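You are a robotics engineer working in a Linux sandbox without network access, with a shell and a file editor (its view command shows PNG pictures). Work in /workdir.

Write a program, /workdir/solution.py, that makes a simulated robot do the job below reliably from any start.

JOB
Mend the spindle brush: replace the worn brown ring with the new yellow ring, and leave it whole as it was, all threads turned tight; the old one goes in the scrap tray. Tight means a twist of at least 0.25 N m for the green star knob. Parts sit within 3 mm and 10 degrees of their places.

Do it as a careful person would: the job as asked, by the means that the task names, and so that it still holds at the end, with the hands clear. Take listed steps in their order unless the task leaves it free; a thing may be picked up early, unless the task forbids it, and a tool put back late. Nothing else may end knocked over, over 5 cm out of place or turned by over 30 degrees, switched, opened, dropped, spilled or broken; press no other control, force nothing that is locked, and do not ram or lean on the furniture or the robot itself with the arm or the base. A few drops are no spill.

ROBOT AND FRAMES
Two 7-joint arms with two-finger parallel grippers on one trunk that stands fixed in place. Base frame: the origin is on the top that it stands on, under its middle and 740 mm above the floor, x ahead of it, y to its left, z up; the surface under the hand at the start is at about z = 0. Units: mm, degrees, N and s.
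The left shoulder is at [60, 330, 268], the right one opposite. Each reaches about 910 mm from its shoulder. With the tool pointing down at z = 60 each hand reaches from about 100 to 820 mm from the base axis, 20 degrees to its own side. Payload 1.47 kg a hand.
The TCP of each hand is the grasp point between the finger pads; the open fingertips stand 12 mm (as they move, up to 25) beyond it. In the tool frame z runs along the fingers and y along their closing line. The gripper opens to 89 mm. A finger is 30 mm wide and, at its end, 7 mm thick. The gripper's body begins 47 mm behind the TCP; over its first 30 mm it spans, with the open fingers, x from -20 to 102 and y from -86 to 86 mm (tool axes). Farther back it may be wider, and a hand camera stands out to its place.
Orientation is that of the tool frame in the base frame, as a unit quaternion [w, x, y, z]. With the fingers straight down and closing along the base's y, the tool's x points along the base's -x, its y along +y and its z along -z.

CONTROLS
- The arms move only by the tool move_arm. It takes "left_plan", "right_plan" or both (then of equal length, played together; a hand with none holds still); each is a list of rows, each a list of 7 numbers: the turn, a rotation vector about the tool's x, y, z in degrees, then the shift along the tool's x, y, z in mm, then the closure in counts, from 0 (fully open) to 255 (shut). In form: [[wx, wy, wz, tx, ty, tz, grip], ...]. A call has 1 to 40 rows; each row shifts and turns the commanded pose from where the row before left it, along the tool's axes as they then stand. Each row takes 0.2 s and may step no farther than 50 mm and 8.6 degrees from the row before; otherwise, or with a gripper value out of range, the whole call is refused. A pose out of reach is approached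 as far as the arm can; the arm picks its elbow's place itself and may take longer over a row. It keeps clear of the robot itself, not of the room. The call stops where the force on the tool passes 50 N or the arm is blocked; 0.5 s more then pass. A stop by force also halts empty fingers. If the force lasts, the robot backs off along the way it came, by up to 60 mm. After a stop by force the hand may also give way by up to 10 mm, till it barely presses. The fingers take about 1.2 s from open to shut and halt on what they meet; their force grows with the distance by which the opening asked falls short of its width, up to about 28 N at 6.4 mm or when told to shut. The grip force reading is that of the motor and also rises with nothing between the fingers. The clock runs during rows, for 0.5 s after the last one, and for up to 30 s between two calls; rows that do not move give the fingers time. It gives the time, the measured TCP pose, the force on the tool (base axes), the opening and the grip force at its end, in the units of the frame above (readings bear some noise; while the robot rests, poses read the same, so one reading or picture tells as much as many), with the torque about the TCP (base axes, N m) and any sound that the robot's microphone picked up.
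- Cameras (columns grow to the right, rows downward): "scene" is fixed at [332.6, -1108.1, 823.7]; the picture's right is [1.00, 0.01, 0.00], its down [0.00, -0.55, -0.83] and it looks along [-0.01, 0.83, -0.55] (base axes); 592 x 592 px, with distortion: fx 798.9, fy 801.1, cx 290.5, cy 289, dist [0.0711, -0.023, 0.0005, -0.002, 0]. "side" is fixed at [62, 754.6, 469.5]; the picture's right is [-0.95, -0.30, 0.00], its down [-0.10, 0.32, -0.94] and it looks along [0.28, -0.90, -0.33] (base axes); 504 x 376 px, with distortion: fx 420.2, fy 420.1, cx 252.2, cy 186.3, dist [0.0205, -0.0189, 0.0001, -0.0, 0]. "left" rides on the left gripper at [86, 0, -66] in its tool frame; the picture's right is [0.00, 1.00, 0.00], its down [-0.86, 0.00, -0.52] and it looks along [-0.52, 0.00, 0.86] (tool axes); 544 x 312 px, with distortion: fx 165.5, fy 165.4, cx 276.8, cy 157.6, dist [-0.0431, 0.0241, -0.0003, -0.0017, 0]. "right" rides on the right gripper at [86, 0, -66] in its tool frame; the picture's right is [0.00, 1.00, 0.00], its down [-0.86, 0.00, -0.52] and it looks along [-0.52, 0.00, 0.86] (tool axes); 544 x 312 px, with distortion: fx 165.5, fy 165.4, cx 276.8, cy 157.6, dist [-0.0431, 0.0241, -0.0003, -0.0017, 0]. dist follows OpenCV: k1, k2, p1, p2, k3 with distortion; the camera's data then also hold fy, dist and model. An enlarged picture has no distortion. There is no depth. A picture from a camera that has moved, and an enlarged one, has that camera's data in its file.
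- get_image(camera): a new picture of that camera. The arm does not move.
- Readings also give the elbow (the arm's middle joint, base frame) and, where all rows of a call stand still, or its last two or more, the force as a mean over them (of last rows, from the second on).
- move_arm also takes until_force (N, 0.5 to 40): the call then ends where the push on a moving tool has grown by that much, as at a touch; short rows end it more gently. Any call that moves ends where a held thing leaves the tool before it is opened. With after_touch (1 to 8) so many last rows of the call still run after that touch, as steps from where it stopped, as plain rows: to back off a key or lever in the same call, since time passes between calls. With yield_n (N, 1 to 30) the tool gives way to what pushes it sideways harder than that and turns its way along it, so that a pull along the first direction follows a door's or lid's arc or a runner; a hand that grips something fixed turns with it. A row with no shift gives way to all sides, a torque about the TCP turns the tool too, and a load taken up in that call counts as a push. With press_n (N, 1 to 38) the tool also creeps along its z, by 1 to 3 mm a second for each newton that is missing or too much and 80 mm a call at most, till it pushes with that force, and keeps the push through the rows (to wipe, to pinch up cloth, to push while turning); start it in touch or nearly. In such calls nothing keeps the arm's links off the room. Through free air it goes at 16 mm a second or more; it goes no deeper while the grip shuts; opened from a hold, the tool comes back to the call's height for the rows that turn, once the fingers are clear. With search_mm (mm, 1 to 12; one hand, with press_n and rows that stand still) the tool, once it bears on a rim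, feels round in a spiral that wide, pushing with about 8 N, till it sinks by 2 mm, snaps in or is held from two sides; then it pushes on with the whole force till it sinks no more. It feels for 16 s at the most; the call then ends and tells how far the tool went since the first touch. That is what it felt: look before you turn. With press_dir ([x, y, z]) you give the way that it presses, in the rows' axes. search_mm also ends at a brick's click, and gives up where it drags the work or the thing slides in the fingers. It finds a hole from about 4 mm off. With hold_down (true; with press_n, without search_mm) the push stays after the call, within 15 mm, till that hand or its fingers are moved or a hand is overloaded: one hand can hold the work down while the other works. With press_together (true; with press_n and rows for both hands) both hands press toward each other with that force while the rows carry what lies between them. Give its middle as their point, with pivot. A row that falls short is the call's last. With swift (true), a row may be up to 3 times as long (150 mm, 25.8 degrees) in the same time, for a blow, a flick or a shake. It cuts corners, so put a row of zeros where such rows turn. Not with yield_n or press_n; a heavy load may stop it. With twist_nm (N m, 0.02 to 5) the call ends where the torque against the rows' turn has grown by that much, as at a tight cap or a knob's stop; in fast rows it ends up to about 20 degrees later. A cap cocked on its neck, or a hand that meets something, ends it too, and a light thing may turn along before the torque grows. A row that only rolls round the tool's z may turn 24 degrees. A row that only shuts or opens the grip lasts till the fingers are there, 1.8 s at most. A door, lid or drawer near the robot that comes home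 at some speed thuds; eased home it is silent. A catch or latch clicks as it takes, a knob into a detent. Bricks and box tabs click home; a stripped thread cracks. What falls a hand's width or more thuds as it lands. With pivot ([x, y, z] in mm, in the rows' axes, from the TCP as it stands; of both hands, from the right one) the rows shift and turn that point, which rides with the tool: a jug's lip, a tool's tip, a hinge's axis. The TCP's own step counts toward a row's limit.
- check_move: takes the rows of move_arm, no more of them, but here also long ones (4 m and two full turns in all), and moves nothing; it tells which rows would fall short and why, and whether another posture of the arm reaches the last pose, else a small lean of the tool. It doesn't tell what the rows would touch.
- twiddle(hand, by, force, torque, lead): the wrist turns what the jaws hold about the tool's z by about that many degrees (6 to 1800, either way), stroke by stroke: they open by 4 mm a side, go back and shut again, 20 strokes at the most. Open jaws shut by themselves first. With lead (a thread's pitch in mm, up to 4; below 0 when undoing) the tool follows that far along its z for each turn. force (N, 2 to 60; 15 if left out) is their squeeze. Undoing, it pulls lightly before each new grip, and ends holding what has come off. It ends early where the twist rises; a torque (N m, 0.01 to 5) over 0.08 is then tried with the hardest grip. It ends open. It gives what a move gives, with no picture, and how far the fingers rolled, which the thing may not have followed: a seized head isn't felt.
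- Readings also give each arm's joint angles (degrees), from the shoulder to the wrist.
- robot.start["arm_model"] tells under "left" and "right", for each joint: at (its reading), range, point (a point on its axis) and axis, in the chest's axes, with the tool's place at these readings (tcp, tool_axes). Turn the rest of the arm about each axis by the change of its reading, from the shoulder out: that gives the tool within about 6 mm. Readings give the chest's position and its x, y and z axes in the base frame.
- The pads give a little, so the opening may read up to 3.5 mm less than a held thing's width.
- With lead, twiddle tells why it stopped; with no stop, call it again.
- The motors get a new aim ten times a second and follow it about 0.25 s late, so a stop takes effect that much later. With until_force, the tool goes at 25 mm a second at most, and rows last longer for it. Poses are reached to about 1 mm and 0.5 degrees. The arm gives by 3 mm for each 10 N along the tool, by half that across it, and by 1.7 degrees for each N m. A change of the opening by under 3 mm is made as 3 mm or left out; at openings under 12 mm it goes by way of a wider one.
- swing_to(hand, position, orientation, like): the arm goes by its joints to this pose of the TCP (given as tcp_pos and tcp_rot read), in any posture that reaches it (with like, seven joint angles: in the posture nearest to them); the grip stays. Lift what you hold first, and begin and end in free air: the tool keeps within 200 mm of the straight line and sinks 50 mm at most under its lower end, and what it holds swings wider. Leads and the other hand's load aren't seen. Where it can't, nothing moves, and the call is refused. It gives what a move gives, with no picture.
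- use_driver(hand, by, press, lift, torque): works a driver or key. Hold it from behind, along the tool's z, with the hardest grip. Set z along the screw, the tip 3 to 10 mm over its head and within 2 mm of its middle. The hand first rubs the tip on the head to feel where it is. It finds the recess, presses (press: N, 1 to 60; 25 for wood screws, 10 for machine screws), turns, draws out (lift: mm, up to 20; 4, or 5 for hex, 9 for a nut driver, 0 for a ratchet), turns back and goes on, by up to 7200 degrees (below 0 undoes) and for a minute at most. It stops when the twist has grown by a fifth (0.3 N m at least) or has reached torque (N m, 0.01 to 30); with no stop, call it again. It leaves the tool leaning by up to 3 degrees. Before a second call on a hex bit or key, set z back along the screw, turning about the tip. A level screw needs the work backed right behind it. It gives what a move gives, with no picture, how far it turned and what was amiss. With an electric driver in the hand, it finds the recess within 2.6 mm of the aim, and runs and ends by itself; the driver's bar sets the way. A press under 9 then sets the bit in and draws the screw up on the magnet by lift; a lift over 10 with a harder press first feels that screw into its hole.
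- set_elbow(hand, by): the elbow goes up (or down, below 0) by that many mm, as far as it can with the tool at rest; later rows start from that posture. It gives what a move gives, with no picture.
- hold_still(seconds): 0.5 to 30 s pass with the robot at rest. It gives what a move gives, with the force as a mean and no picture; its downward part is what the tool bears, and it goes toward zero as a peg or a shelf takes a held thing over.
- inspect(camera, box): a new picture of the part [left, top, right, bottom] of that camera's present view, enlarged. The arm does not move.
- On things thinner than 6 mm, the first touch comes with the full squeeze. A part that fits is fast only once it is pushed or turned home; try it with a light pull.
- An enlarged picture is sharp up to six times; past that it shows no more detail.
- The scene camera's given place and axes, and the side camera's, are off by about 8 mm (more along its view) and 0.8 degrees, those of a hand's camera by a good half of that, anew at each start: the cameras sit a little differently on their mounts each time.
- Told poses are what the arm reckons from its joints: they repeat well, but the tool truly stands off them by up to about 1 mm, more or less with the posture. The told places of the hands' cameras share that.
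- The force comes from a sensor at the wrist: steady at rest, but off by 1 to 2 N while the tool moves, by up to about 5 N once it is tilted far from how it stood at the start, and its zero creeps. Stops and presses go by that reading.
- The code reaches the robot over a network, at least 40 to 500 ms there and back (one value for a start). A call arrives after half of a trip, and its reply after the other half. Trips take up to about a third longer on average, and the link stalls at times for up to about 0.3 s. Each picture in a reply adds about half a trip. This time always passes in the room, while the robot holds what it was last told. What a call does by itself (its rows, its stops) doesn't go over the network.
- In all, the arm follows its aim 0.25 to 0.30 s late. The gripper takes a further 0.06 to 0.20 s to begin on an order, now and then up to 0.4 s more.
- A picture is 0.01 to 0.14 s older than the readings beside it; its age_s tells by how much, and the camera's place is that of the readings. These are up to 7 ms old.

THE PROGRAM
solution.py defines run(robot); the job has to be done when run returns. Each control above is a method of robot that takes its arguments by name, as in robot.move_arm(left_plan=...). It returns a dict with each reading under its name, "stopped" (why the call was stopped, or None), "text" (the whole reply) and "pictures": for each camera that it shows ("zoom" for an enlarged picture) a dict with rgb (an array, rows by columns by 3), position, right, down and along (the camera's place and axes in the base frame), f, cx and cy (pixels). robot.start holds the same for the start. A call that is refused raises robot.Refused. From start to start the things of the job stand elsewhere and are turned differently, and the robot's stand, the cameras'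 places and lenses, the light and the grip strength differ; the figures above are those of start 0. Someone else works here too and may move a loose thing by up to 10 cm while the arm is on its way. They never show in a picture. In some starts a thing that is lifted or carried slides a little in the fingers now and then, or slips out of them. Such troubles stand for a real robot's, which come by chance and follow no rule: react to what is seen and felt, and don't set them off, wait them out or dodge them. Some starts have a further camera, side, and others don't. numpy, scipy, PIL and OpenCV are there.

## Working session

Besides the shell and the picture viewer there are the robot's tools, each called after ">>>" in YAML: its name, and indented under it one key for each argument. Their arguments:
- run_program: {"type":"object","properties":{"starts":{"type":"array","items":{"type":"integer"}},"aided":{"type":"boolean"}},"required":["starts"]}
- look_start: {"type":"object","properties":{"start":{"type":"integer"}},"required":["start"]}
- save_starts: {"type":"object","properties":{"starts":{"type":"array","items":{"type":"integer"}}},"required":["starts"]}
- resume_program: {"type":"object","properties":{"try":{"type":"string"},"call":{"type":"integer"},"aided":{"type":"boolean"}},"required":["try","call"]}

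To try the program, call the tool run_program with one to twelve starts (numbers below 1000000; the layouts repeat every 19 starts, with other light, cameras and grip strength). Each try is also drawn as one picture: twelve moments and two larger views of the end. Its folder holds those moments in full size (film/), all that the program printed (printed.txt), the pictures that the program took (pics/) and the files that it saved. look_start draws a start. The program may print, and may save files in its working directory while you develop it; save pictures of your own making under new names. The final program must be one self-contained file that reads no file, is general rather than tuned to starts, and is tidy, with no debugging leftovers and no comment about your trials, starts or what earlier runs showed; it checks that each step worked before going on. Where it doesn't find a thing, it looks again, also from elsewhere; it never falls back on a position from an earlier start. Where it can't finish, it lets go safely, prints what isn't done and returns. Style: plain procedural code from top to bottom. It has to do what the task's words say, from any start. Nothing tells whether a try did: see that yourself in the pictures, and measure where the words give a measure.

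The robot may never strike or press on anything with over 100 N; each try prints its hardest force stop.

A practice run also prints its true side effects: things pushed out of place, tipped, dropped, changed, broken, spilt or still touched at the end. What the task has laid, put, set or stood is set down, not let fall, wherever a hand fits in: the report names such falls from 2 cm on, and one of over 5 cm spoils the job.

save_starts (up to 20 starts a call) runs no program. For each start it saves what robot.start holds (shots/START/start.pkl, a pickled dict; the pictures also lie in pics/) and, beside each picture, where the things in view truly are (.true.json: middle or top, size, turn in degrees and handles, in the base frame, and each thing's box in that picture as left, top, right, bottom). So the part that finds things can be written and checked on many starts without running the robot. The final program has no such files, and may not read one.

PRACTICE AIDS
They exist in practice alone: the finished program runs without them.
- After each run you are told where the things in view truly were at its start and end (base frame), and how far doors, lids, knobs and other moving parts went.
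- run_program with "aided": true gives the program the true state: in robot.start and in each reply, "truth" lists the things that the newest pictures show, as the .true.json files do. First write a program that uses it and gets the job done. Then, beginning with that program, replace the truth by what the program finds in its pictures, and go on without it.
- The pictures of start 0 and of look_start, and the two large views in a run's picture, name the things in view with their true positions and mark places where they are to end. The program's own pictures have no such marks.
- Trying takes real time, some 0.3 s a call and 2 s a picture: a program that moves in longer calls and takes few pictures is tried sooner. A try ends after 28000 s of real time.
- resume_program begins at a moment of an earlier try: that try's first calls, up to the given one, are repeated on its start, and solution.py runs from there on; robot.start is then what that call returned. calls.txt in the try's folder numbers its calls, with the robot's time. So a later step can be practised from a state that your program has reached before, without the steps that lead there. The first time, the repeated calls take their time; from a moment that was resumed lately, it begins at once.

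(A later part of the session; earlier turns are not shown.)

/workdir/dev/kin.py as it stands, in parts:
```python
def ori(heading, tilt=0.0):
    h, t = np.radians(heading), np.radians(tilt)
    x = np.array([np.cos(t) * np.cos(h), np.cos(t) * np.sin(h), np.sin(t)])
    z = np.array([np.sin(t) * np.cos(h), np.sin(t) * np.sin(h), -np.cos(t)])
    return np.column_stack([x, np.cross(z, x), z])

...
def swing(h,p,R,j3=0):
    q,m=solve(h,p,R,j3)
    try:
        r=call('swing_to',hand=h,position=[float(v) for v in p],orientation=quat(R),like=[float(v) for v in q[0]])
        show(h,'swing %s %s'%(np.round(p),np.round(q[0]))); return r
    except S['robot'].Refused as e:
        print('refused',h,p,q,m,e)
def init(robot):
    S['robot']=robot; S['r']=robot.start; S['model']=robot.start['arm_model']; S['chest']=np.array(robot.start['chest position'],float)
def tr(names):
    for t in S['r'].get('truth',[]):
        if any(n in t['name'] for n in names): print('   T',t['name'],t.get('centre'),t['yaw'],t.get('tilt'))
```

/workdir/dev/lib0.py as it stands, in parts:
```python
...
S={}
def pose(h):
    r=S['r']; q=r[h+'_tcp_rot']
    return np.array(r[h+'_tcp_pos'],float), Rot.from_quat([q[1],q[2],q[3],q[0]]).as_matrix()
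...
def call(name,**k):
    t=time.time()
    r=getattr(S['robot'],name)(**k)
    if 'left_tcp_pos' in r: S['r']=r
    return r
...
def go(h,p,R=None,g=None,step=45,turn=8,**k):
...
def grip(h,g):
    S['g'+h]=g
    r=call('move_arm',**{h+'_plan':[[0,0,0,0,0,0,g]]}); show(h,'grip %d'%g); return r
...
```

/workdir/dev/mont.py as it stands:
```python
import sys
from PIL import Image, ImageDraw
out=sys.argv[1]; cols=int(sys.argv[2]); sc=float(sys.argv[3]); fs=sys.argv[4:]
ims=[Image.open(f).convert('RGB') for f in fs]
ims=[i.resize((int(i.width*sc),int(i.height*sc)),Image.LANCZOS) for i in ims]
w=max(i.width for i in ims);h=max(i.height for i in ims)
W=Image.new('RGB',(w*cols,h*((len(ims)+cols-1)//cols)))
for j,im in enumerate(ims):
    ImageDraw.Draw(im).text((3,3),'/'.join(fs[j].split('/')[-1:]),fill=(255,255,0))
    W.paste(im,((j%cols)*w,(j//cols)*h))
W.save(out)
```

>>> run_program:
  starts: [0,13,14,15,16,17,18]

```text
start 0: the program ran to its end; ended at 5 s after 4 calls; force stops 0; side effects: none; picture: runs/006_start0/film.png
truly, at the start (base frame, mm): black ring middle [223.0, -120.0, 32.0], turned -90.0 degrees; black ring middle [223.0, -120.0, 58.0], turned -90.0 degrees; yellow ring middle [201.0, -216.0, 8.0], turned -39.0 degrees; red spacer middle [223.0, -120.0, 97.0], turned -90.0 degrees; white ring middle [223.0, -120.0, 110.0], turned -90.0 degrees; red spacer middle [223.0, -120.0, 123.0], turned -90.0 degrees; white ring middle [223.0, -120.0, 136.0], turned -90.0 degrees; silver flange middle [223.0, -120.0, 149.0], turned -90.0 degrees; green star knob middle [223.0, -120.0, 164.0], turned -90.0 degrees; worn brown ring middle [223.0, -120.0, 84.0], turned -90.0 degrees; brush scrap top [250.0, 165.0, 4.0], turned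 -87.0 degrees; leaflet middle [574.0, -201.0, 133.0], turned -94.0 degrees; scrap tray middle [250.0, 165.0, 15.0], turned -87.0 degrees
truly, at the end (base frame, mm): black ring middle [223.0, -120.0, 32.0], turned -90.0 degrees; black ring middle [223.0, -120.0, 58.0], turned -90.0 degrees; yellow ring middle [201.0, -216.0, 8.0], turned -39.0 degrees; red spacer middle [223.0, -120.0, 97.0], turned -90.0 degrees; white ring middle [223.0, -120.0, 110.0], turned -90.0 degrees; red spacer middle [223.0, -120.0, 123.0], turned -90.0 degrees; white ring middle [223.0, -120.0, 136.0], turned -90.0 degrees; silver flange middle [223.0, -120.0, 149.0], turned -90.0 degrees; green star knob middle [223.0, -120.0, 164.0], turned -90.0 degrees; worn brown ring middle [223.0, -120.0, 84.0], turned -90.0 degrees; brush scrap top [250.0, 165.0, 4.0], turned -87.0 degrees; scrap tray middle [250.0, 165.0, 15.0], turned -87.0 degrees

start 13: the program ran to its end; ended at 9 s after 4 calls; force stops 0; side effects: none; picture: runs/006_start13/film.png
truly, at the start (base frame, mm): black ring middle [285.0, 252.0, 32.0], turned -135.0 degrees; black ring middle [285.0, 252.0, 58.0], turned -135.0 degrees; yellow ring middle [79.0, 93.0, 8.0], turned 31.0 degrees; white ring middle [285.0, 252.0, 110.0], turned -135.0 degrees; white ring middle [285.0, 252.0, 136.0], turned -135.0 degrees; silver flange middle [285.0, 252.0, 149.0], turned -135.0 degrees; green star knob middle [285.0, 252.0, 164.0], turned -135.0 degrees; worn brown ring middle [285.0, 252.0, 84.0], turned -135.0 degrees; brush scrap top [506.0, 435.0, 4.0], turned -132.0 degrees; leaflet middle [395.0, 37.0, 133.0], turned -138.0 degrees
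truly, at the end (base frame, mm): black ring middle [285.0, 252.0, 32.0], turned -135.0 degrees; black ring middle [285.0, 252.0, 58.0], turned -135.0 degrees; yellow ring middle [79.0, 93.0, 8.0], turned 31.0 degrees; white ring middle [285.0, 252.0, 110.0], turned -135.0 degrees; white ring middle [285.0, 252.0, 136.0], turned -135.0 degrees; silver flange middle [285.0, 252.0, 149.0], turned -135.0 degrees; green star knob middle [285.0, 252.0, 164.0], turned -135.0 degrees; worn brown ring middle [285.0, 252.0, 84.0], turned -135.0 degrees; brush scrap top [506.0, 435.0, 4.0], turned -132.0 degrees; leaflet middle [395.0, 37.0, 133.0], turned -138.0 degrees

start 14: the program ran to its end; ended at 9 s after 4 calls; force stops 0; side effects: none; picture: runs/006_start14/film.png
truly, at the start (base frame, mm): black ring middle [223.0, 180.0, 32.0], turned -90.0 degrees; black ring middle [223.0, 180.0, 58.0], turned -90.0 degrees; yellow ring middle [71.0, 178.0, 8.0], turned -21.0 degrees; white ring middle [223.0, 180.0, 110.0], turned -90.0 degrees; white ring middle [223.0, 180.0, 136.0], turned -90.0 degrees; silver flange middle [223.0, 180.0, 149.0], turned -90.0 degrees; green star knob middle [223.0, 180.0, 164.0], turned -90.0 degrees; worn brown ring middle [223.0, 180.0, 84.0], turned -90.0 degrees; brush scrap top [250.0, 465.0, 4.0], turned -87.0 degrees; leaflet middle [523.0, 103.0, 133.0], turned -73.0 degrees
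truly, at the end (base frame, mm): black ring middle [223.0, 180.0, 32.0], turned -90.0 degrees; black ring middle [223.0, 180.0, 58.0], turned -90.0 degrees; yellow ring middle [71.0, 178.0, 8.0], turned -21.0 degrees; white ring middle [223.0, 180.0, 110.0], turned -90.0 degrees; white ring middle [223.0, 180.0, 136.0], turned -90.0 degrees; silver flange middle [223.0, 180.0, 149.0], turned -90.0 degrees; green star knob middle [223.0, 180.0, 164.0], turned -90.0 degrees; worn brown ring middle [223.0, 180.0, 84.0], turned -90.0 degrees; brush scrap top [250.0, 465.0, 4.0], turned -87.0 degrees; leaflet middle [523.0, 103.0, 133.0], turned -73.0 degrees

start 15: the program ran to its end; ended at 10 s after 4 calls; force stops 0; side effects: none; picture: runs/006_start15/film.png
truly, at the start (base frame, mm): black ring middle [173.0, 180.0, 32.0], turned -90.0 degrees; red spacer middle [173.0, 180.0, 45.0], turned -90.0 degrees; black ring middle [173.0, 180.0, 58.0], turned -90.0 degrees; red spacer middle [173.0, 180.0, 71.0], turned -90.0 degrees; yellow ring middle [207.0, 65.0, 8.0], turned -177.0 degrees; red spacer middle [173.0, 180.0, 97.0], turned -90.0 degrees; white ring middle [173.0, 180.0, 110.0], turned -90.0 degrees; red spacer middle [173.0, 180.0, 123.0], turned -90.0 degrees; white ring middle [173.0, 180.0, 136.0], turned -90.0 degrees; silver flange middle [173.0, 180.0, 149.0], turned -90.0 degrees; green star knob middle [173.0, 180.0, 164.0], turned -90.0 degrees; worn brown ring middle [173.0, 180.0, 84.0], turned -90.0 degrees; brush scrap top [200.0, 465.0, 4.0], turned -87.0 degrees; leaflet middle [557.0, 237.0, 133.0], turned -89.0 degrees; scrap tray middle [200.0, 465.0, 15.0], turned -87.0 degrees
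truly, at the end (base frame, mm): black ring middle [173.0, 180.0, 32.0], turned -90.0 degrees; red spacer middle [173.0, 180.0, 45.0], turned -90.0 degrees; black ring middle [173.0, 180.0, 58.0], turned -90.0 degrees; red spacer middle [173.0, 180.0, 71.0], turned -90.0 degrees; yellow ring middle [207.0, 65.0, 8.0], turned -177.0 degrees; red spacer middle [173.0, 180.0, 97.0], turned -90.0 degrees; white ring middle [173.0, 180.0, 110.0], turned -90.0 degrees; red spacer middle [173.0, 180.0, 123.0], turned -90.0 degrees; white ring middle [173.0, 180.0, 136.0], turned -90.0 degrees; silver flange middle [173.0, 180.0, 149.0], turned -90.0 degrees; green star knob middle [173.0, 180.0, 164.0], turned -90.0 degrees; worn brown ring middle [173.0, 180.0, 84.0], turned -90.0 degrees; brush scrap top [200.0, 465.0, 4.0], turned -87.0 degrees; leaflet middle [557.0, 237.0, 133.0], turned -89.0 degrees

start 16: the program ran to its end; ended at 5 s after 4 calls; force stops 0; side effects: none; picture: runs/006_start16/film.png
truly, at the start (base frame, mm): black ring middle [223.0, 80.0, 32.0], turned -90.0 degrees; black ring middle [223.0, 80.0, 58.0], turned -90.0 degrees; yellow ring middle [232.0, -274.0, 8.0], turned 52.0 degrees; red spacer middle [223.0, 80.0, 97.0], turned -90.0 degrees; white ring middle [223.0, 80.0, 110.0], turned -90.0 degrees; red spacer middle [223.0, 80.0, 123.0], turned -90.0 degrees; white ring middle [223.0, 80.0, 136.0], turned -90.0 degrees; silver flange middle [223.0, 80.0, 149.0], turned -90.0 degrees; green star knob middle [223.0, 80.0, 164.0], turned -90.0 degrees; worn brown ring middle [223.0, 80.0, 84.0], turned -90.0 degrees; brush scrap top [250.0, 365.0, 4.0], turned -87.0 degrees; leaflet middle [544.0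, 184.0, 133.0], turned -98.0 degrees; scrap tray middle [250.0, 365.0, 15.0], turned -87.0 degrees
truly, at the end (base frame, mm): black ring middle [223.0, 80.0, 32.0], turned -90.0 degrees; black ring middle [223.0, 80.0, 58.0], turned -90.0 degrees; yellow ring middle [232.0, -274.0, 8.0], turned 52.0 degrees; red spacer middle [223.0, 80.0, 97.0], turned -90.0 degrees; white ring middle [223.0, 80.0, 110.0], turned -90.0 degrees; red spacer middle [223.0, 80.0, 123.0], turned -90.0 degrees; white ring middle [223.0, 80.0, 136.0], turned -90.0 degrees; silver flange middle [223.0, 80.0, 149.0], turned -90.0 degrees; green star knob middle [223.0, 80.0, 164.0], turned -90.0 degrees; worn brown ring middle [223.0, 80.0, 84.0], turned -90.0 degrees; brush scrap top [250.0, 365.0, 4.0], turned -87.0 degrees; leaflet middle [544.0, 184.0, 133.0], turned -98.0 degrees

start 17: the program ran to its end; ended at 4 s after 4 calls; force stops 0; side effects: none; picture: runs/006_start17/film.png
truly, at the start (base frame, mm): black ring middle [223.0, 30.0, 32.0], turned -90.0 degrees; red spacer middle [223.0, 30.0, 45.0], turned -90.0 degrees; black ring middle [223.0, 30.0, 58.0], turned -90.0 degrees; red spacer middle [223.0, 30.0, 71.0], turned -90.0 degrees; yellow ring middle [305.0, -133.0, 8.0], turned -106.0 degrees; red spacer middle [223.0, 30.0, 97.0], turned -90.0 degrees; white ring middle [223.0, 30.0, 110.0], turned -90.0 degrees; red spacer middle [223.0, 30.0, 123.0], turned -90.0 degrees; white ring middle [223.0, 30.0, 136.0], turned -90.0 degrees; silver flange middle [223.0, 30.0, 149.0], turned -90.0 degrees; green star knob middle [223.0, 30.0, 164.0], turned -90.0 degrees; worn brown ring middle [223.0, 30.0, 84.0], turned -90.0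 degrees; brush scrap top [250.0, 315.0, 4.0], turned -87.0 degrees; leaflet middle [489.0, 36.0, 133.0], turned -86.0 degrees; scrap tray middle [250.0, 315.0, 15.0], turned -87.0 degrees
truly, at the end (base frame, mm): black ring middle [223.0, 30.0, 32.0], turned -90.0 degrees; red spacer middle [223.0, 30.0, 45.0], turned -90.0 degrees; black ring middle [223.0, 30.0, 58.0], turned -90.0 degrees; red spacer middle [223.0, 30.0, 71.0], turned -90.0 degrees; yellow ring middle [305.0, -133.0, 8.0], turned -106.0 degrees; red spacer middle [223.0, 30.0, 97.0], turned -90.0 degrees; white ring middle [223.0, 30.0, 110.0], turned -90.0 degrees; red spacer middle [223.0, 30.0, 123.0], turned -90.0 degrees; white ring middle [223.0, 30.0, 136.0], turned -90.0 degrees; silver flange middle [223.0, 30.0, 149.0], turned -90.0 degrees; green star knob middle [223.0, 30.0, 164.0], turned -90.0 degrees; worn brown ring middle [223.0, 30.0, 84.0], turned -90.0 degrees; brush scrap top [250.0, 315.0, 4.0], turned -87.0 degrees; leaflet middle [489.0, 36.0, 133.0], turned -86.0 degrees

start 18: the program ran to its end; ended at 9 s after 4 calls; force stops 0; side effects: none; picture: runs/006_start18/film.png
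truly, at the start (base frame, mm): black ring middle [223.0, 130.0, 32.0], turned -90.0 degrees; black ring middle [223.0, 130.0, 58.0], turned -90.0 degrees; yellow ring middle [250.0, -26.0, 8.0], turned 57.0 degrees; white ring middle [223.0, 130.0, 110.0], turned -90.0 degrees; red spacer middle [223.0, 130.0, 123.0], turned -90.0 degrees; white ring middle [223.0, 130.0, 136.0], turned -90.0 degrees; silver flange middle [223.0, 130.0, 149.0], turned -90.0 degrees; green star knob middle [223.0, 130.0, 164.0], turned -90.0 degrees; worn brown ring middle [223.0, 130.0, 84.0], turned -90.0 degrees; brush scrap top [250.0, 415.0, 4.0], turned -87.0 degrees; scrap tray middle [250.0, 415.0, 15.0], turned -87.0 degrees; leaflet middle [508.0, 230.0, 133.0], turned -104.0 degrees
truly, at the end (base frame, mm): black ring middle [223.0, 130.0, 32.0], turned -90.0 degrees; black ring middle [223.0, 130.0, 58.0], turned -90.0 degrees; yellow ring middle [250.0, -26.0, 8.0], turned 57.0 degrees; white ring middle [223.0, 130.0, 110.0], turned -90.0 degrees; red spacer middle [223.0, 130.0, 123.0], turned -90.0 degrees; white ring middle [223.0, 130.0, 136.0], turned -90.0 degrees; silver flange middle [223.0, 130.0, 149.0], turned -90.0 degrees; green star knob middle [223.0, 130.0, 164.0], turned -90.0 degrees; worn brown ring middle [223.0, 130.0, 84.0], turned -90.0 degrees; brush scrap top [250.0, 415.0, 4.0], turned -87.0 degrees; leaflet middle [508.0, 230.0, 133.0], turned -104.0 degrees
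```

```bash
cd /workdir; ls runs/005_start1 runs/005_start1/pics; python3 - <<'E'
import pickle,glob,numpy as np
from PIL import Image
ims=[]
for s in range(19):
    f=glob.glob(f'runs/00[56]_start{s}/survey.pkl')[0]
    p=pickle.load(open(f,'rb'))
    if s in (0,5,7,9,12,13,14,16): ims.append(np.hstack([p['right']['rgb'],p['left']['rgb']]))
Image.fromarray(np.vstack([np.hstack(ims[i:i+2]) for i in range(0,8,2)])).save('/tmp/a.png')
E
```

```text
runs/005_start1:
calls.txt
film
film.png
pics
printed.txt
solution.py
survey.pkl

runs/005_start1/pics:
000_left.json
000_left.png
000_right.json
000_right.png
000_scene.json
000_scene.png
000_side.json
000_side.png
003_left.json
003_left.png
004_right.json
004_right.png
```

View /tmp/a.png

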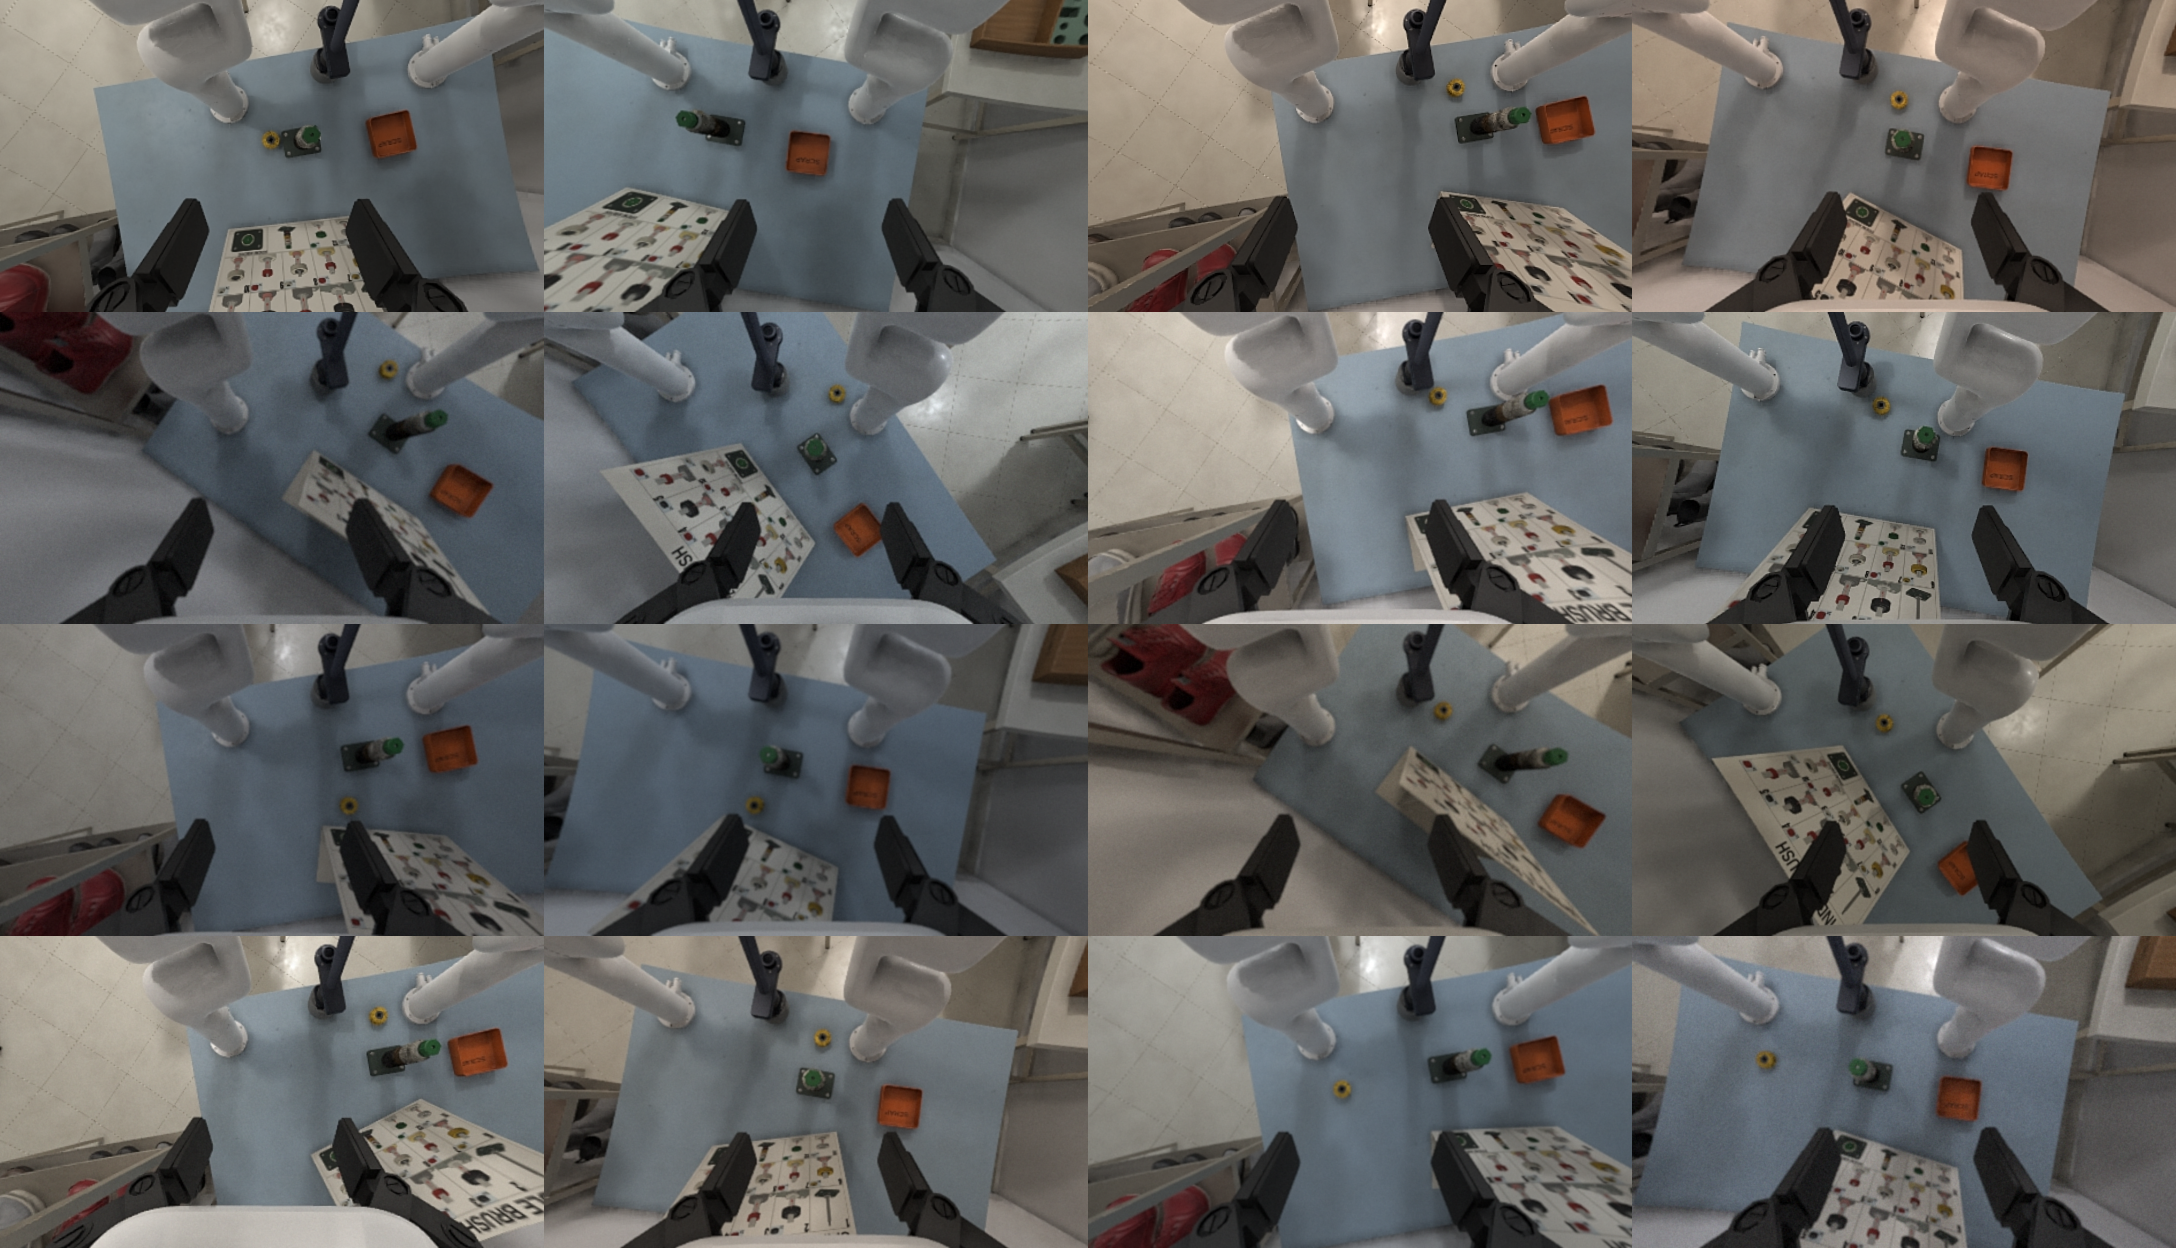

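```bash
cd /workdir; python3 - <<'E'
import pickle,numpy as np
from scipy.spatial.transform import Rotation as Rot
np.set_printoptions(precision=2,suppress=True,linewidth=200)
for s in range(19):
    d=pickle.load(open(f'shots/{s}/start.pkl','rb'))
    o=''
    for h in ('left','right'):
        q=d[h+'_tcp_rot'];R=Rot.from_quat([q[1],q[2],q[3],q[0]]).as_matrix();c=d['pictures'][h]
        o+=f"{np.round(R.T@(c['position']-d[h+'_tcp_pos']))} {R.T@c['along']} {R.T@c['right']} f{c['f']} {c['rgb'].shape[:2]} k{c['dist'][0]:.2f}| "
    print(s,o)
E
```

```text
0 [ 86.  -0. -66.] [-0.52 -0.    0.86] [0. 1. 0.] f165.5 (312, 544) k-0.04| [ 86.  -0. -66.] [-0.52 -0.    0.86] [0. 1. 0.] f165.5 (312, 544) k-0.04| 
1 [ 86.  -1. -66.] [-0.52  0.    0.86] [0. 1. 0.] f165.5 (312, 544) k-0.04| [ 86.   0. -66.] [-0.52  0.    0.86] [ 0.  1. -0.] f165.5 (312, 544) k-0.04| 
2 [ 87.  -0. -66.] [-0.52 -0.    0.86] [-0.  1.  0.] f165.5 (312, 544) k-0.04| [ 86.  -1. -66.] [-0.52 -0.    0.86] [-0.  1.  0.] f165.5 (312, 544) k-0.04| 
3 [ 86.  -1. -66.] [-0.52 -0.    0.86] [0. 1. 0.] f165.5 (312, 544) k-0.04| [ 86.   0. -67.] [-0.52 -0.    0.86] [0. 1. 0.] f165.5 (312, 544) k-0.04| 
4 [ 87.   1. -66.] [-0.52 -0.    0.86] [-0.  1.  0.] f165.5 (312, 544) k-0.04| [ 87.  -0. -66.] [-0.52  0.    0.86] [ 0.  1. -0.] f165.5 (312, 544) k-0.04| 
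5 [ 86.  -0. -66.] [-0.52 -0.    0.86] [-0.  1. -0.] f165.5 (312, 544) k-0.04| [ 86.   1. -66.] [-0.52 -0.    0.86] [-0.  1.  0.] f165.5 (312, 544) k-0.04| 
6 [ 87.  -1. -66.] [-0.52  0.    0.85] [ 0.  1. -0.] f165.5 (312, 544) k-0.04| [ 86.  -1. -66.] [-0.52  0.    0.86] [0. 1. 0.] f165.5 (312, 544) k-0.04| 
7 [ 86.   0. -66.] [-0.52  0.    0.86] [ 0.  1. -0.] f165.5 (312, 544) k-0.04| [ 87.   1. -66.] [-0.52  0.    0.86] [-0.  1. -0.] f165.5 (312, 544) k-0.04| 
8 [ 86.  -0. -67.] [-0.52 -0.    0.86] [0. 1. 0.] f165.5 (312, 544) k-0.04| [ 86.   1. -67.] [-0.52 -0.    0.86] [0. 1. 0.] f165.5 (312, 544) k-0.04| 
9 [ 86.  -1. -66.] [-0.52 -0.    0.86] [-0.  1. -0.] f165.5 (312, 544) k-0.04| [ 86.  -0. -66.] [-0.52  0.    0.86] [ 0.  1. -0.] f165.5 (312, 544) k-0.04| 
10 [ 86.   0. -66.] [-0.52  0.    0.86] [0. 1. 0.] f165.5 (312, 544) k-0.04| [ 86.   0. -66.] [-0.52 -0.    0.86] [0. 1. 0.] f165.5 (312, 544) k-0.04| 
11 [ 86.  -0. -66.] [-0.52 -0.    0.86] [-0.  1.  0.] f165.5 (312, 544) k-0.04| [ 86.   0. -66.] [-0.52  0.    0.86] [-0.  1. -0.] f165.5 (312, 544) k-0.04| 
12 [ 87.  -0. -66.] [-0.52 -0.    0.85] [0. 1. 0.] f165.5 (312, 544) k-0.04| [ 86.  -1. -66.] [-0.52 -0.    0.86] [0. 1. 0.] f165.5 (312, 544) k-0.04| 
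13 [ 86.  -0. -66.] [-0.52  0.    0.86] [-0.  1. -0.] f165.5 (312, 544) k-0.04| [ 86.   0. -66.] [-0.52 -0.    0.86] [-0.  1.  0.] f165.5 (312, 544) k-0.04| 
14 [ 86.   1. -66.] [-0.52  0.    0.86] [0. 1. 0.] f165.5 (312, 544) k-0.04| [ 87.   0. -66.] [-0.52  0.    0.86] [0. 1. 0.] f165.5 (312, 544) k-0.04| 
15 [ 86.   0. -66.] [-0.52 -0.    0.86] [0. 1. 0.] f165.5 (312, 544) k-0.04| [ 87.   0. -66.] [-0.52  0.    0.86] [0. 1. 0.] f165.5 (312, 544) k-0.04| 
16 [ 87.  -0. -67.] [-0.52  0.    0.86] [ 0.  1. -0.] f165.5 (312, 544) k-0.04| [ 86.  -1. -66.] [-0.52  0.    0.86] [ 0.  1. -0.] f165.5 (312, 544) k-0.04| 
17 [ 86.   0. -66.] [-0.52 -0.    0.86] [-0.  1.  0.] f165.5 (312, 544) k-0.04| [ 87.   0. -66.] [-0.52 -0.    0.86] [-0.  1. -0.] f165.5 (312, 544) k-0.04| 
18 [ 86.   0. -66.] [-0.52 -0.    0.86] [-0.  1.  0.] f165.5 (312, 544) k-0.04| [ 86.   1. -66.] [-0.52 -0.    0.86] [-0.  1.  0.] f165.5 (312, 544) k-0.04| 
```

```bash
cd /workdir; cat > dev/e5.py <<'E'
T=35
def show(h,tag=''):
    r=S['r']; print(tag,'t',r['clock'],r[h+'_tcp_pos'],'F',r[h+'_force'],'M',r[h+'_moment'],'w',r[h+'_width'],r[h+'_finger_force'],np.round(r[h+'_joint angles']),(r.get('stopped') or '')[:50])
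def zoom(cam,P,size):
    c=dict(S['cam']); p,R=pose(cam)
    d=R.T@(np.array(P,float)-p)-[86,0,-66]; v=np.array([d[1],d@[-.856,0,-.517],d@[-.517,0,.856]])
    u=np.array([c['cx'],c['cy']])+c['f']*v[:2]/v[2]; s=size*c['f']/v[2]/2
    box=[int(max(0,u[0]-s)),int(max(0,u[1]-s)),int(min(544,u[0]+s)),int(min(312,u[1]+s))]
    return call('inspect',camera=cam,box=box)['pictures']['zoom']
def tip(w): return 12-42.04+55*np.sqrt(1-((w/2-8.985)/55)**2)
def tcp(xy,z0,w,hd):
    t=np.radians(T); low=15*np.sin(t)+tip(w)*np.cos(t)-1.5; fw=-11*np.cos(t)+(tip(w)-4)*np.sin(t)+1.5
    return np.array([xy[0]-fw*np.cos(np.radians(hd)),xy[1]-fw*np.sin(np.radians(hd)),z0+low+1.5])
def cnt(w): return int((89-w)/0.35)
def run(robot):
    init(robot); S['cam']=dict(cx=276.8,cy=157.6,f=165.5)
    h='left'; S['gleft']=255
    p,R=pose(h)
    go(h,p+[0,0,50])
    swing(h,[380,130,200],ori(0,0))
    go(h,[380,130,36]); go(h,[380,130,20],until_force=3,step=3); grip(h,60); go(h,[380,130,240])
    C=np.array([223,-120.]); hd=0; R=ori(hd,T)
    parts=[('flange',40,143,10,(380,50)),('white',55,127,16,(380,-30)),('spacer',28,117,10,(300,60)),('white',55,101,16,(300,-10)),('spacer',28,91,10,(150,150)),('brown',55,76,16,(250,165))]
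    for i,(n,w,z0,th,spot) in enumerate(parts):
        print('==',n)
        top=tcp(C,185,w,hd)
        if i==0: swing(h,top,R)
        go(h,top,R,g=cnt(w+20))
        zoom(h,[*C,z0+th],80)
        go(h,tcp(C,z0,w,hd),R,step=15)
        grip(h,255)
        go(h,top,R,step=12)
        zoom(h,[*C,185+th],80); tr([n])
        go(h,tcp(spot,185,w,hd),R)
        zf=4 if n=='brown' else 0
        go(h,tcp(spot,zf+6,w,hd),R,step=35)
        go(h,tcp(spot,-4,w,hd),R,until_force=3,step=2)
        grip(h,cnt(w+20))
        go(h,tcp(spot,40,w,hd),R)
        zoom(h,[*spot,th],80); tr([n])
        go(h,tcp(spot,185,w,hd),R)
    go(h,tcp(C,185,55,hd),R)
    zoom(h,[*C,160],80)
    go(h,tcp(C-[60,0],185,55,hd),ori(hd,0))
    zoom(h,[*C,160],60)
    Y=(201,-216)
    go(h,tcp(Y,200,55,-39),ori(-39,T),g=30)
E
cat dev/lib0.py dev/kin.py dev/e5.py > solution.py
```

```text
(no output)
```

>>> resume_program:
  try: "003_start0"
  call: 20
  aided: true

```text
start 0: the program ran to its end; ended at 391 s after 90 calls; force stops 0; side effects: none; picture: runs/007_start0/film.png
truly, at the start (base frame, mm): black ring middle [223.0, -120.0, 32.0], turned -90.0 degrees; black ring middle [223.0, -120.0, 58.0], turned -90.0 degrees; yellow ring middle [201.0, -216.0, 8.0], turned -39.0 degrees; red spacer middle [223.0, -120.0, 97.0], turned -90.0 degrees; white ring middle [223.0, -120.0, 110.0], turned -90.0 degrees; red spacer middle [223.0, -120.0, 123.0], turned -90.0 degrees; white ring middle [223.0, -120.0, 136.0], turned -90.0 degrees; silver flange middle [223.0, -120.0, 149.0], turned -90.0 degrees; green star knob middle [223.0, -120.0, 164.0], turned -90.0 degrees; worn brown ring middle [223.0, -120.0, 84.0], turned -90.0 degrees; brush scrap top [250.0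, 165.0, 4.0], turned -87.0 degrees; leaflet middle [574.0, -201.0, 133.0], turned -94.0 degrees; scrap tray middle [250.0, 165.0, 15.0], turned -87.0 degrees
truly, at the end (base frame, mm): black ring middle [223.0, -120.0, 32.0], turned -90.0 degrees; black ring middle [223.0, -120.0, 58.0], turned -90.0 degrees; red spacer middle [223.0, -120.0, 71.0], turned -90.0 degrees; yellow ring middle [201.0, -216.0, 8.0], turned -39.0 degrees; red spacer middle [150.0, 150.0, 5.0], turned -90.0 degrees; white ring middle [300.0, -9.0, 8.0], turned -90.0 degrees; red spacer middle [300.0, 60.0, 5.0], turned -91.0 degrees; white ring middle [381.0, -30.0, 8.0], turned -90.0 degrees; silver flange middle [379.0, 49.0, 5.0], turned -90.0 degrees; green star knob middle [380.0, 129.0, 10.0], turned 89.0 degrees; worn brown ring middle [249.0, 147.0, 12.0], turned -90.0 degrees; brush scrap top [250.0, 165.0, 4.0], turned -87.0 degrees; leaflet middle [574.0, -201.0, 133.0], turned -94.0 degrees; scrap tray middle [250.0, 165.0, 15.0], turned -87.0 degrees
 6 (left hand): the force on the too
grip 117 t 350.1 [145.5, 149.5, 29.0] F [0.4, -0.1, -0.1] M [0.01, 0.03, 0.0] w 47.9 0.1 [107. -21. -17. 179. -67.  46. 150.] 
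go [145.6 150.   68.9] t 351.2 [145.3, 150.0, 69.1] F [0.4, -0.5, -0.1] M [0.05, 0.04, 0.04] w 47.9 0.1 [111. -40. -18. 181. -56.  59. 138.] 
   T red spacer [150.0, 150.0, 5.0] -90.0 0
   T red spacer [300.0, 60.0, 5.0] -91.0 0
go [145.6 150.  213.9] t 353.5 [144.8, 149.6, 213.3] F [0.6, -0.3, -0.2] M [0.04, 0.05, 0.02] w 47.9 0.1 [117. -63.  -8. 167. -39.  92. 119.] 
== brown
go [ 220.3 -120.   211.4] t 355.8 [222.1, -120.2, 210.4] F [0.1, -0.6, -0.2] M [0.06, 0.0, 0.04] w 74.9 0.1 [113.   1. -29. 124. -42.  59. 108.] 
go [ 220.3 -120.   102.4] t 358.9 [219.1, -119.7, 102.6] F [0.4, -0.3, 0.0] M [0.05, 0.04, 0.02] w 74.9 0.0 [113.  14. -32. 130. -44.  42. 116.] 
grip 255 t 361.1 [218.9, -119.8, 102.8] F [0.4, -0.4, 0.2] M [0.04, 0.05, 0.01] w 55.1 27.4 [113.  14. -32. 130. -44.  42. 116.] 
go [ 220.3 -120.   211.4] t 364.0 [220.2, -119.8, 210.8] F [0.2, -0.1, -0.3] M [0.02, 0.01, -0.01] w 55.1 27.6 [113.   0. -29. 125. -42.  58. 108.] 
   T worn brown ring [224.0, -120.0, 192.0] -90.0 0
go [247.3 165.  211.4] t 366.9 [247.9, 165.4, 210.9] F [0.4, -0.2, -0.2] M [0.04, 0.05, 0.01] w 55.1 27.6 [ 97. -73. -22. 171. -56.  85.  98.] 
go [247.3 165.   36.4] t 368.8 [247.9, 164.3, 96.6] F [0.3, -0.1, -0.4] M [0.03, 0.01, 0.01] w 55.1 27.6 [111. -76. -58. 181. -90.  90. 116.] 
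go [247.3 165.   22.4] t 377.3 [247.8, 164.4, 96.5] F [0.2, -0.1, -0.4] M [0.03, 0.01, 0.01] w 55.1 27.4 [111. -76. -58. 181. -90.  90. 116.] 
grip 40 t 378.8 [247.8, 164.4, 96.4] F [0.2, -0.2, -0.2] M [0.04, 0.01, 0.01] w 75.2 0.0 [111. -76. -58. 181. -90.  90. 116.] 
go [247.3 165.   66.4] t 379.9 [247.8, 164.4, 96.4] F [0.3, 0.0, -0.2] M [0.02, 0.01, 0.0] w 75.2 0.0 [111. -76. -58. 181. -90.  90. 116.] 
   T worn brown ring [249.0, 147.0, 12.0] -90.0 0
go [247.3 165.  211.4] t 382.1 [246.9, 164.0, 211.4] F [0.0, -0.5, 0.0] M [0.08, -0.01, 0.04] w 75.2 0.1 [118. -81. -32. 169. -64. 103. 108.] 
go [ 220.3 -120.   211.4] t 385.4 [220.5, -119.2, 210.5] F [0.4, -0.2, -0.1] M [0.03, 0.04, 0.01] w 75.2 0.0 [156.   1. -72. 125. -41.  58. 107.] 
go [ 160.3 -120.   211.4] t 387.8 [160.3, -120.6, 212.2] F [0.3, 0.0, -0.1] M [0.01, 0.03, -0.01] w 75.2 0.1 [148.  -2. -70. 121.  -3.  60.  79.] 
go [ 198.9 -214.3  226.4] t 390.8 [200.1, -214.1, 225.3] F [0.3, 0.1, -0.3] M [-0.02, 0.02, -0.03] w 78.5 0.1 [149.  10. -70. 124. -29.  29.  65.]
```

```bash
cd /workdir; d=$(ls -d runs/* | tail -1); echo $d; cut -c1-200 $d/printed.txt | sed 's/\[ */[/g; s/  */ /g' | grep -v '^go \[[^]]* 21[0-9.]*\]' | head -48; python3 dev/mont.py /tmp/a.png 4 0.85 $d/pics/*zoom.png; tail -1 $d/calls.txt
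```

```text
runs/007_start0
go [222.5 -120.3 245.8] t 235.8 [222.6, -119.7, 246.1] F [0.2, -0.2, -0.3] M [0.02, 0.02, -0.01] w 42.8 27.8 [42. 1. 28. 113. -1. 66. 151.] 
swing [380 130 200] [32. -16. 0. 138. 0. 58. 32.] t 239.3 [379.7, 130.4, 199.9] F [0.3, 0.1, -0.2] M [-0.01, 0.04, 0.0] w 42.8 27.3 [29. -16. 3. 138. 1. 58. 32.] 
go [380 130 36] t 241.0 [380.1, 128.5, 36.2] F [-0.3, 0.1, 0.0] M [-0.02, -0.04, -0.01] w 42.8 27.4 [28. 5. 4. 148. -1. 27. 33.] 
go [380 130 20] t 242.9 [380.6, 129.2, 28.4] F [0.0, 0.1, 0.5] M [0.04, 0.0, 0.0] w 42.8 27.6 [28. 7. 4. 148. -1. 25. 33.] stopped in row 5 (left hand): the force on the too
grip 60 t 244.6 [380.5, 129.1, 28.4] F [0.0, -0.3, 0.3] M [0.05, 0.0, 0.0] w 67.7 0.0 [28. 7. 4. 148. -1. 25. 33.] 
go [380 130 240] t 246.5 [378.8, 130.9, 240.0] F [0.1, -0.2, -0.1] M [0.03, 0.01, 0.0] w 67.7 0.1 [28. -19. 4. 134. 1. 65. 31.] 
== flange
swing [219. -120. 213.] [84. 0. 0. 125. -42. 59. 108.] t 249.1 [218.4, -119.8, 213.1] F [0.3, -0.1, -0.4] M [0.03, 0.01, 0.0] w 67.7 0.0 [76. 0. 9. 124. -42. 59. 108.] 
go [219.1 -120. 171.1] t 252.8 [219.5, -120.2, 171.8] F [0.2, -0.3, 0.4] M [0.03, 0.06, 0.01] w 60.8 0.1 [75. 4. 9. 127. -45. 55. 113.] 
grip 255 t 255.0 [219.4, -120.2, 172.0] F [0.4, 0.0, 0.1] M [0.01, 0.05, 0.0] w 40.0 27.0 [75. 4. 9. 127. -45. 55. 113.] 
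 T silver flange [223.0, -120.0, 189.0] -90.0 0
go [376.1 50. 34.1] t 261.5 [375.9, 49.2, 34.2] F [0.5, -0.1, -0.5] M [0.03, 0.03, 0.01] w 40.0 27.0 [51. 10. -5. 146. -94. 24. 134.] 
go [376.1 50. 24.1] t 263.6 [375.9, 49.5, 28.6] F [-0.1, -0.2, 0.3] M [0.06, 0.0, 0.03] w 40.0 26.4 [56. 11. -10. 145. -94. 23. 136.] stopped in row 6 (left hand): the force on the too
grip 82 t 265.1 [375.9, 49.5, 28.6] F [0.1, -0.3, -0.1] M [0.04, 0.0, 0.02] w 60.1 0.0 [56. 11. -10. 145. -94. 23. 136.] 
go [376.1 50. 68.1] t 266.2 [376.2, 50.0, 68.6] F [0.6, -0.1, 0.2] M [0.02, 0.08, 0.01] w 60.1 0.0 [55. 3. -9. 148. -84. 24. 123.] 
 T silver flange [379.0, 49.0, 5.0] -90.0 0
== white
go [220.3 -120. 153.4] t 274.6 [219.5, -120.5, 153.9] F [0.4, -0.1, -0.1] M [0.02, 0.04, 0.0] w 74.9 0.0 [71. 6. 12. 128. -47. 53. 115.] 
grip 255 t 277.0 [219.4, -120.6, 154.0] F [0.2, -0.2, 0.2] M [0.04, 0.02, 0.01] w 55.1 27.4 [71. 6. 12. 128. -47. 53. 115.] 
 T white ring [223.0, -120.0, 109.0] -90.0 0
 T white ring [224.0, -119.0, 193.0] -90.0 0
go [377.3 -30. 32.4] t 283.6 [376.2, -30.0, 33.3] F [0.2, -0.1, -0.1] M [0.01, 0.02, 0.0] w 55.1 27.6 [61. 18. -7. 135. -79. 27. 127.] 
go [377.3 -30. 22.4] t 285.6 [377.7, -30.4, 26.8] F [0.0, 0.0, 0.0] M [0.01, 0.0, -0.01] w 55.1 27.2 [61. 19. -7. 134. -79. 26. 128.] stopped in row 6 (left hand): the force on the too
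grip 40 t 287.1 [377.7, -30.4, 26.7] F [0.2, -0.1, -0.2] M [0.02, 0.01, -0.01] w 75.2 0.0 [61. 19. -7. 134. -79. 26. 128.] 
go [377.3 -30. 66.4] t 288.4 [376.5, -29.4, 66.7] F [0.3, -0.3, -0.3] M [0.04, 0.01, 0.01] w 75.2 0.0 [60. 12. -5. 136. -72. 29. 120.] 
 T white ring [223.0, -120.0, 109.0] -90.0 0
 T white ring [381.0, -30.0, 8.0] -90.0 0
== spacer
go [218.6 -120. 145.9] t 295.3 [219.4, -120.1, 146.1] F [0.3, -0.3, -0.3] M [0.04, 0.01, 0.02] w 48.2 0.1 [70. 7. 14. 128. -48. 52. 116.] 
grip 255 t 297.0 [218.7, -120.5, 146.7] F [0.5, -0.1, 2.4] M [0.01, -0.01, 0.0] w 28.1 27.8 [70. 7. 14. 128. -48. 53. 117.] 
 T red spacer [222.0, -119.0, 189.0] -91.0 1
go [295.6 60. 34.9] t 303.6 [295.7, 59.8, 35.5] F [0.4, -0.4, 0.1] M [0.05, 0.05, 0.03] w 28.1 28.0 [53. 2. 4. 156. -88. 29. 140.] 
go [295.6 60. 24.9] t 305.8 [296.1, 58.9, 29.5] F [0.1, -0.2, 0.1] M [0.04, 0.0, 0.01] w 28.1 28.1 [53. 3. 4. 156. -89. 29. 141.] stopped in row 6 (left hand): the force on the too
grip 117 t 307.3 [296.2, 60.0, 29.2] F [0.3, -0.2, -0.1] M [0.03, 0.02, 0.01] w 47.9 0.1 [53. 3. 4. 156. -89. 29. 141.] 
go [295.6 60. 68.9] t 308.4 [294.6, 60.1, 68.6] F [0.5, -0.3, -0.4] M [0.04, 0.02, 0.01] w 47.9 0.0 [53. -6. 5. 159. -77. 30. 128.] 
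 T red spacer [300.0, 60.0, 5.0] -91.0 0
== white
go [220.3 -120. 127.4] t 315.4 [221.1, -119.2, 126.7] F [0.0, 0.1, -0.2] M [0.0, -0.02, -0.01] w 74.9 0.0 [66. 9. 18. 128. -52. 52. 120.] 
grip 255 t 318.1 [220.6, -119.6, 127.4] F [0.7, -2.9, -0.3] M [-0.04, 0.0, -0.01] w 55.1 27.0 [66. 9. 18. 128. -52. 51. 120.] 
 T white ring [224.0, -120.0, 194.0] -90.0 0
 T white ring [381.0, -30.0, 8.0] -90.0 0
go [297.3 -10. 32.4] t 324.8 [298.3, -10.5, 32.4] F [0.1, -0.2, -0.1] M [0.04, 0.03, 0.01] w 55.1 27.4 [56. 11. 8. 144. -80. 33. 136.] 
go [297.3 -10. 22.4] t 326.7 [297.0, -9.0, 26.7] F [-0.2, 0.0, 0.2] M [0.04, -0.01, 0.02] w 55.1 27.3 [56. 12. 8. 144. -81. 33. 138.] stopped in row 6 (left hand): the force on the too
grip 40 t 328.2 [297.1, -9.0, 26.7] F [0.2, -0.2, -0.1] M [0.03, 0.01, 0.01] w 75.2 0.1 [56. 12. 8. 144. -81. 33. 138.] 
go [297.3 -10. 66.4] t 329.4 [297.5, -9.9, 66.6] F [0.5, -0.1, 0.0] M [0.02, 0.05, 0.01] w 75.2 0.1 [55. 4. 9. 146. -70. 34. 127.] 
 T white ring [300.0, -9.0, 8.0] -90.0 0
 T white ring [381.0, -30.0, 8.0] -90.0 0
== spacer
110 390.8 s move_arm
```

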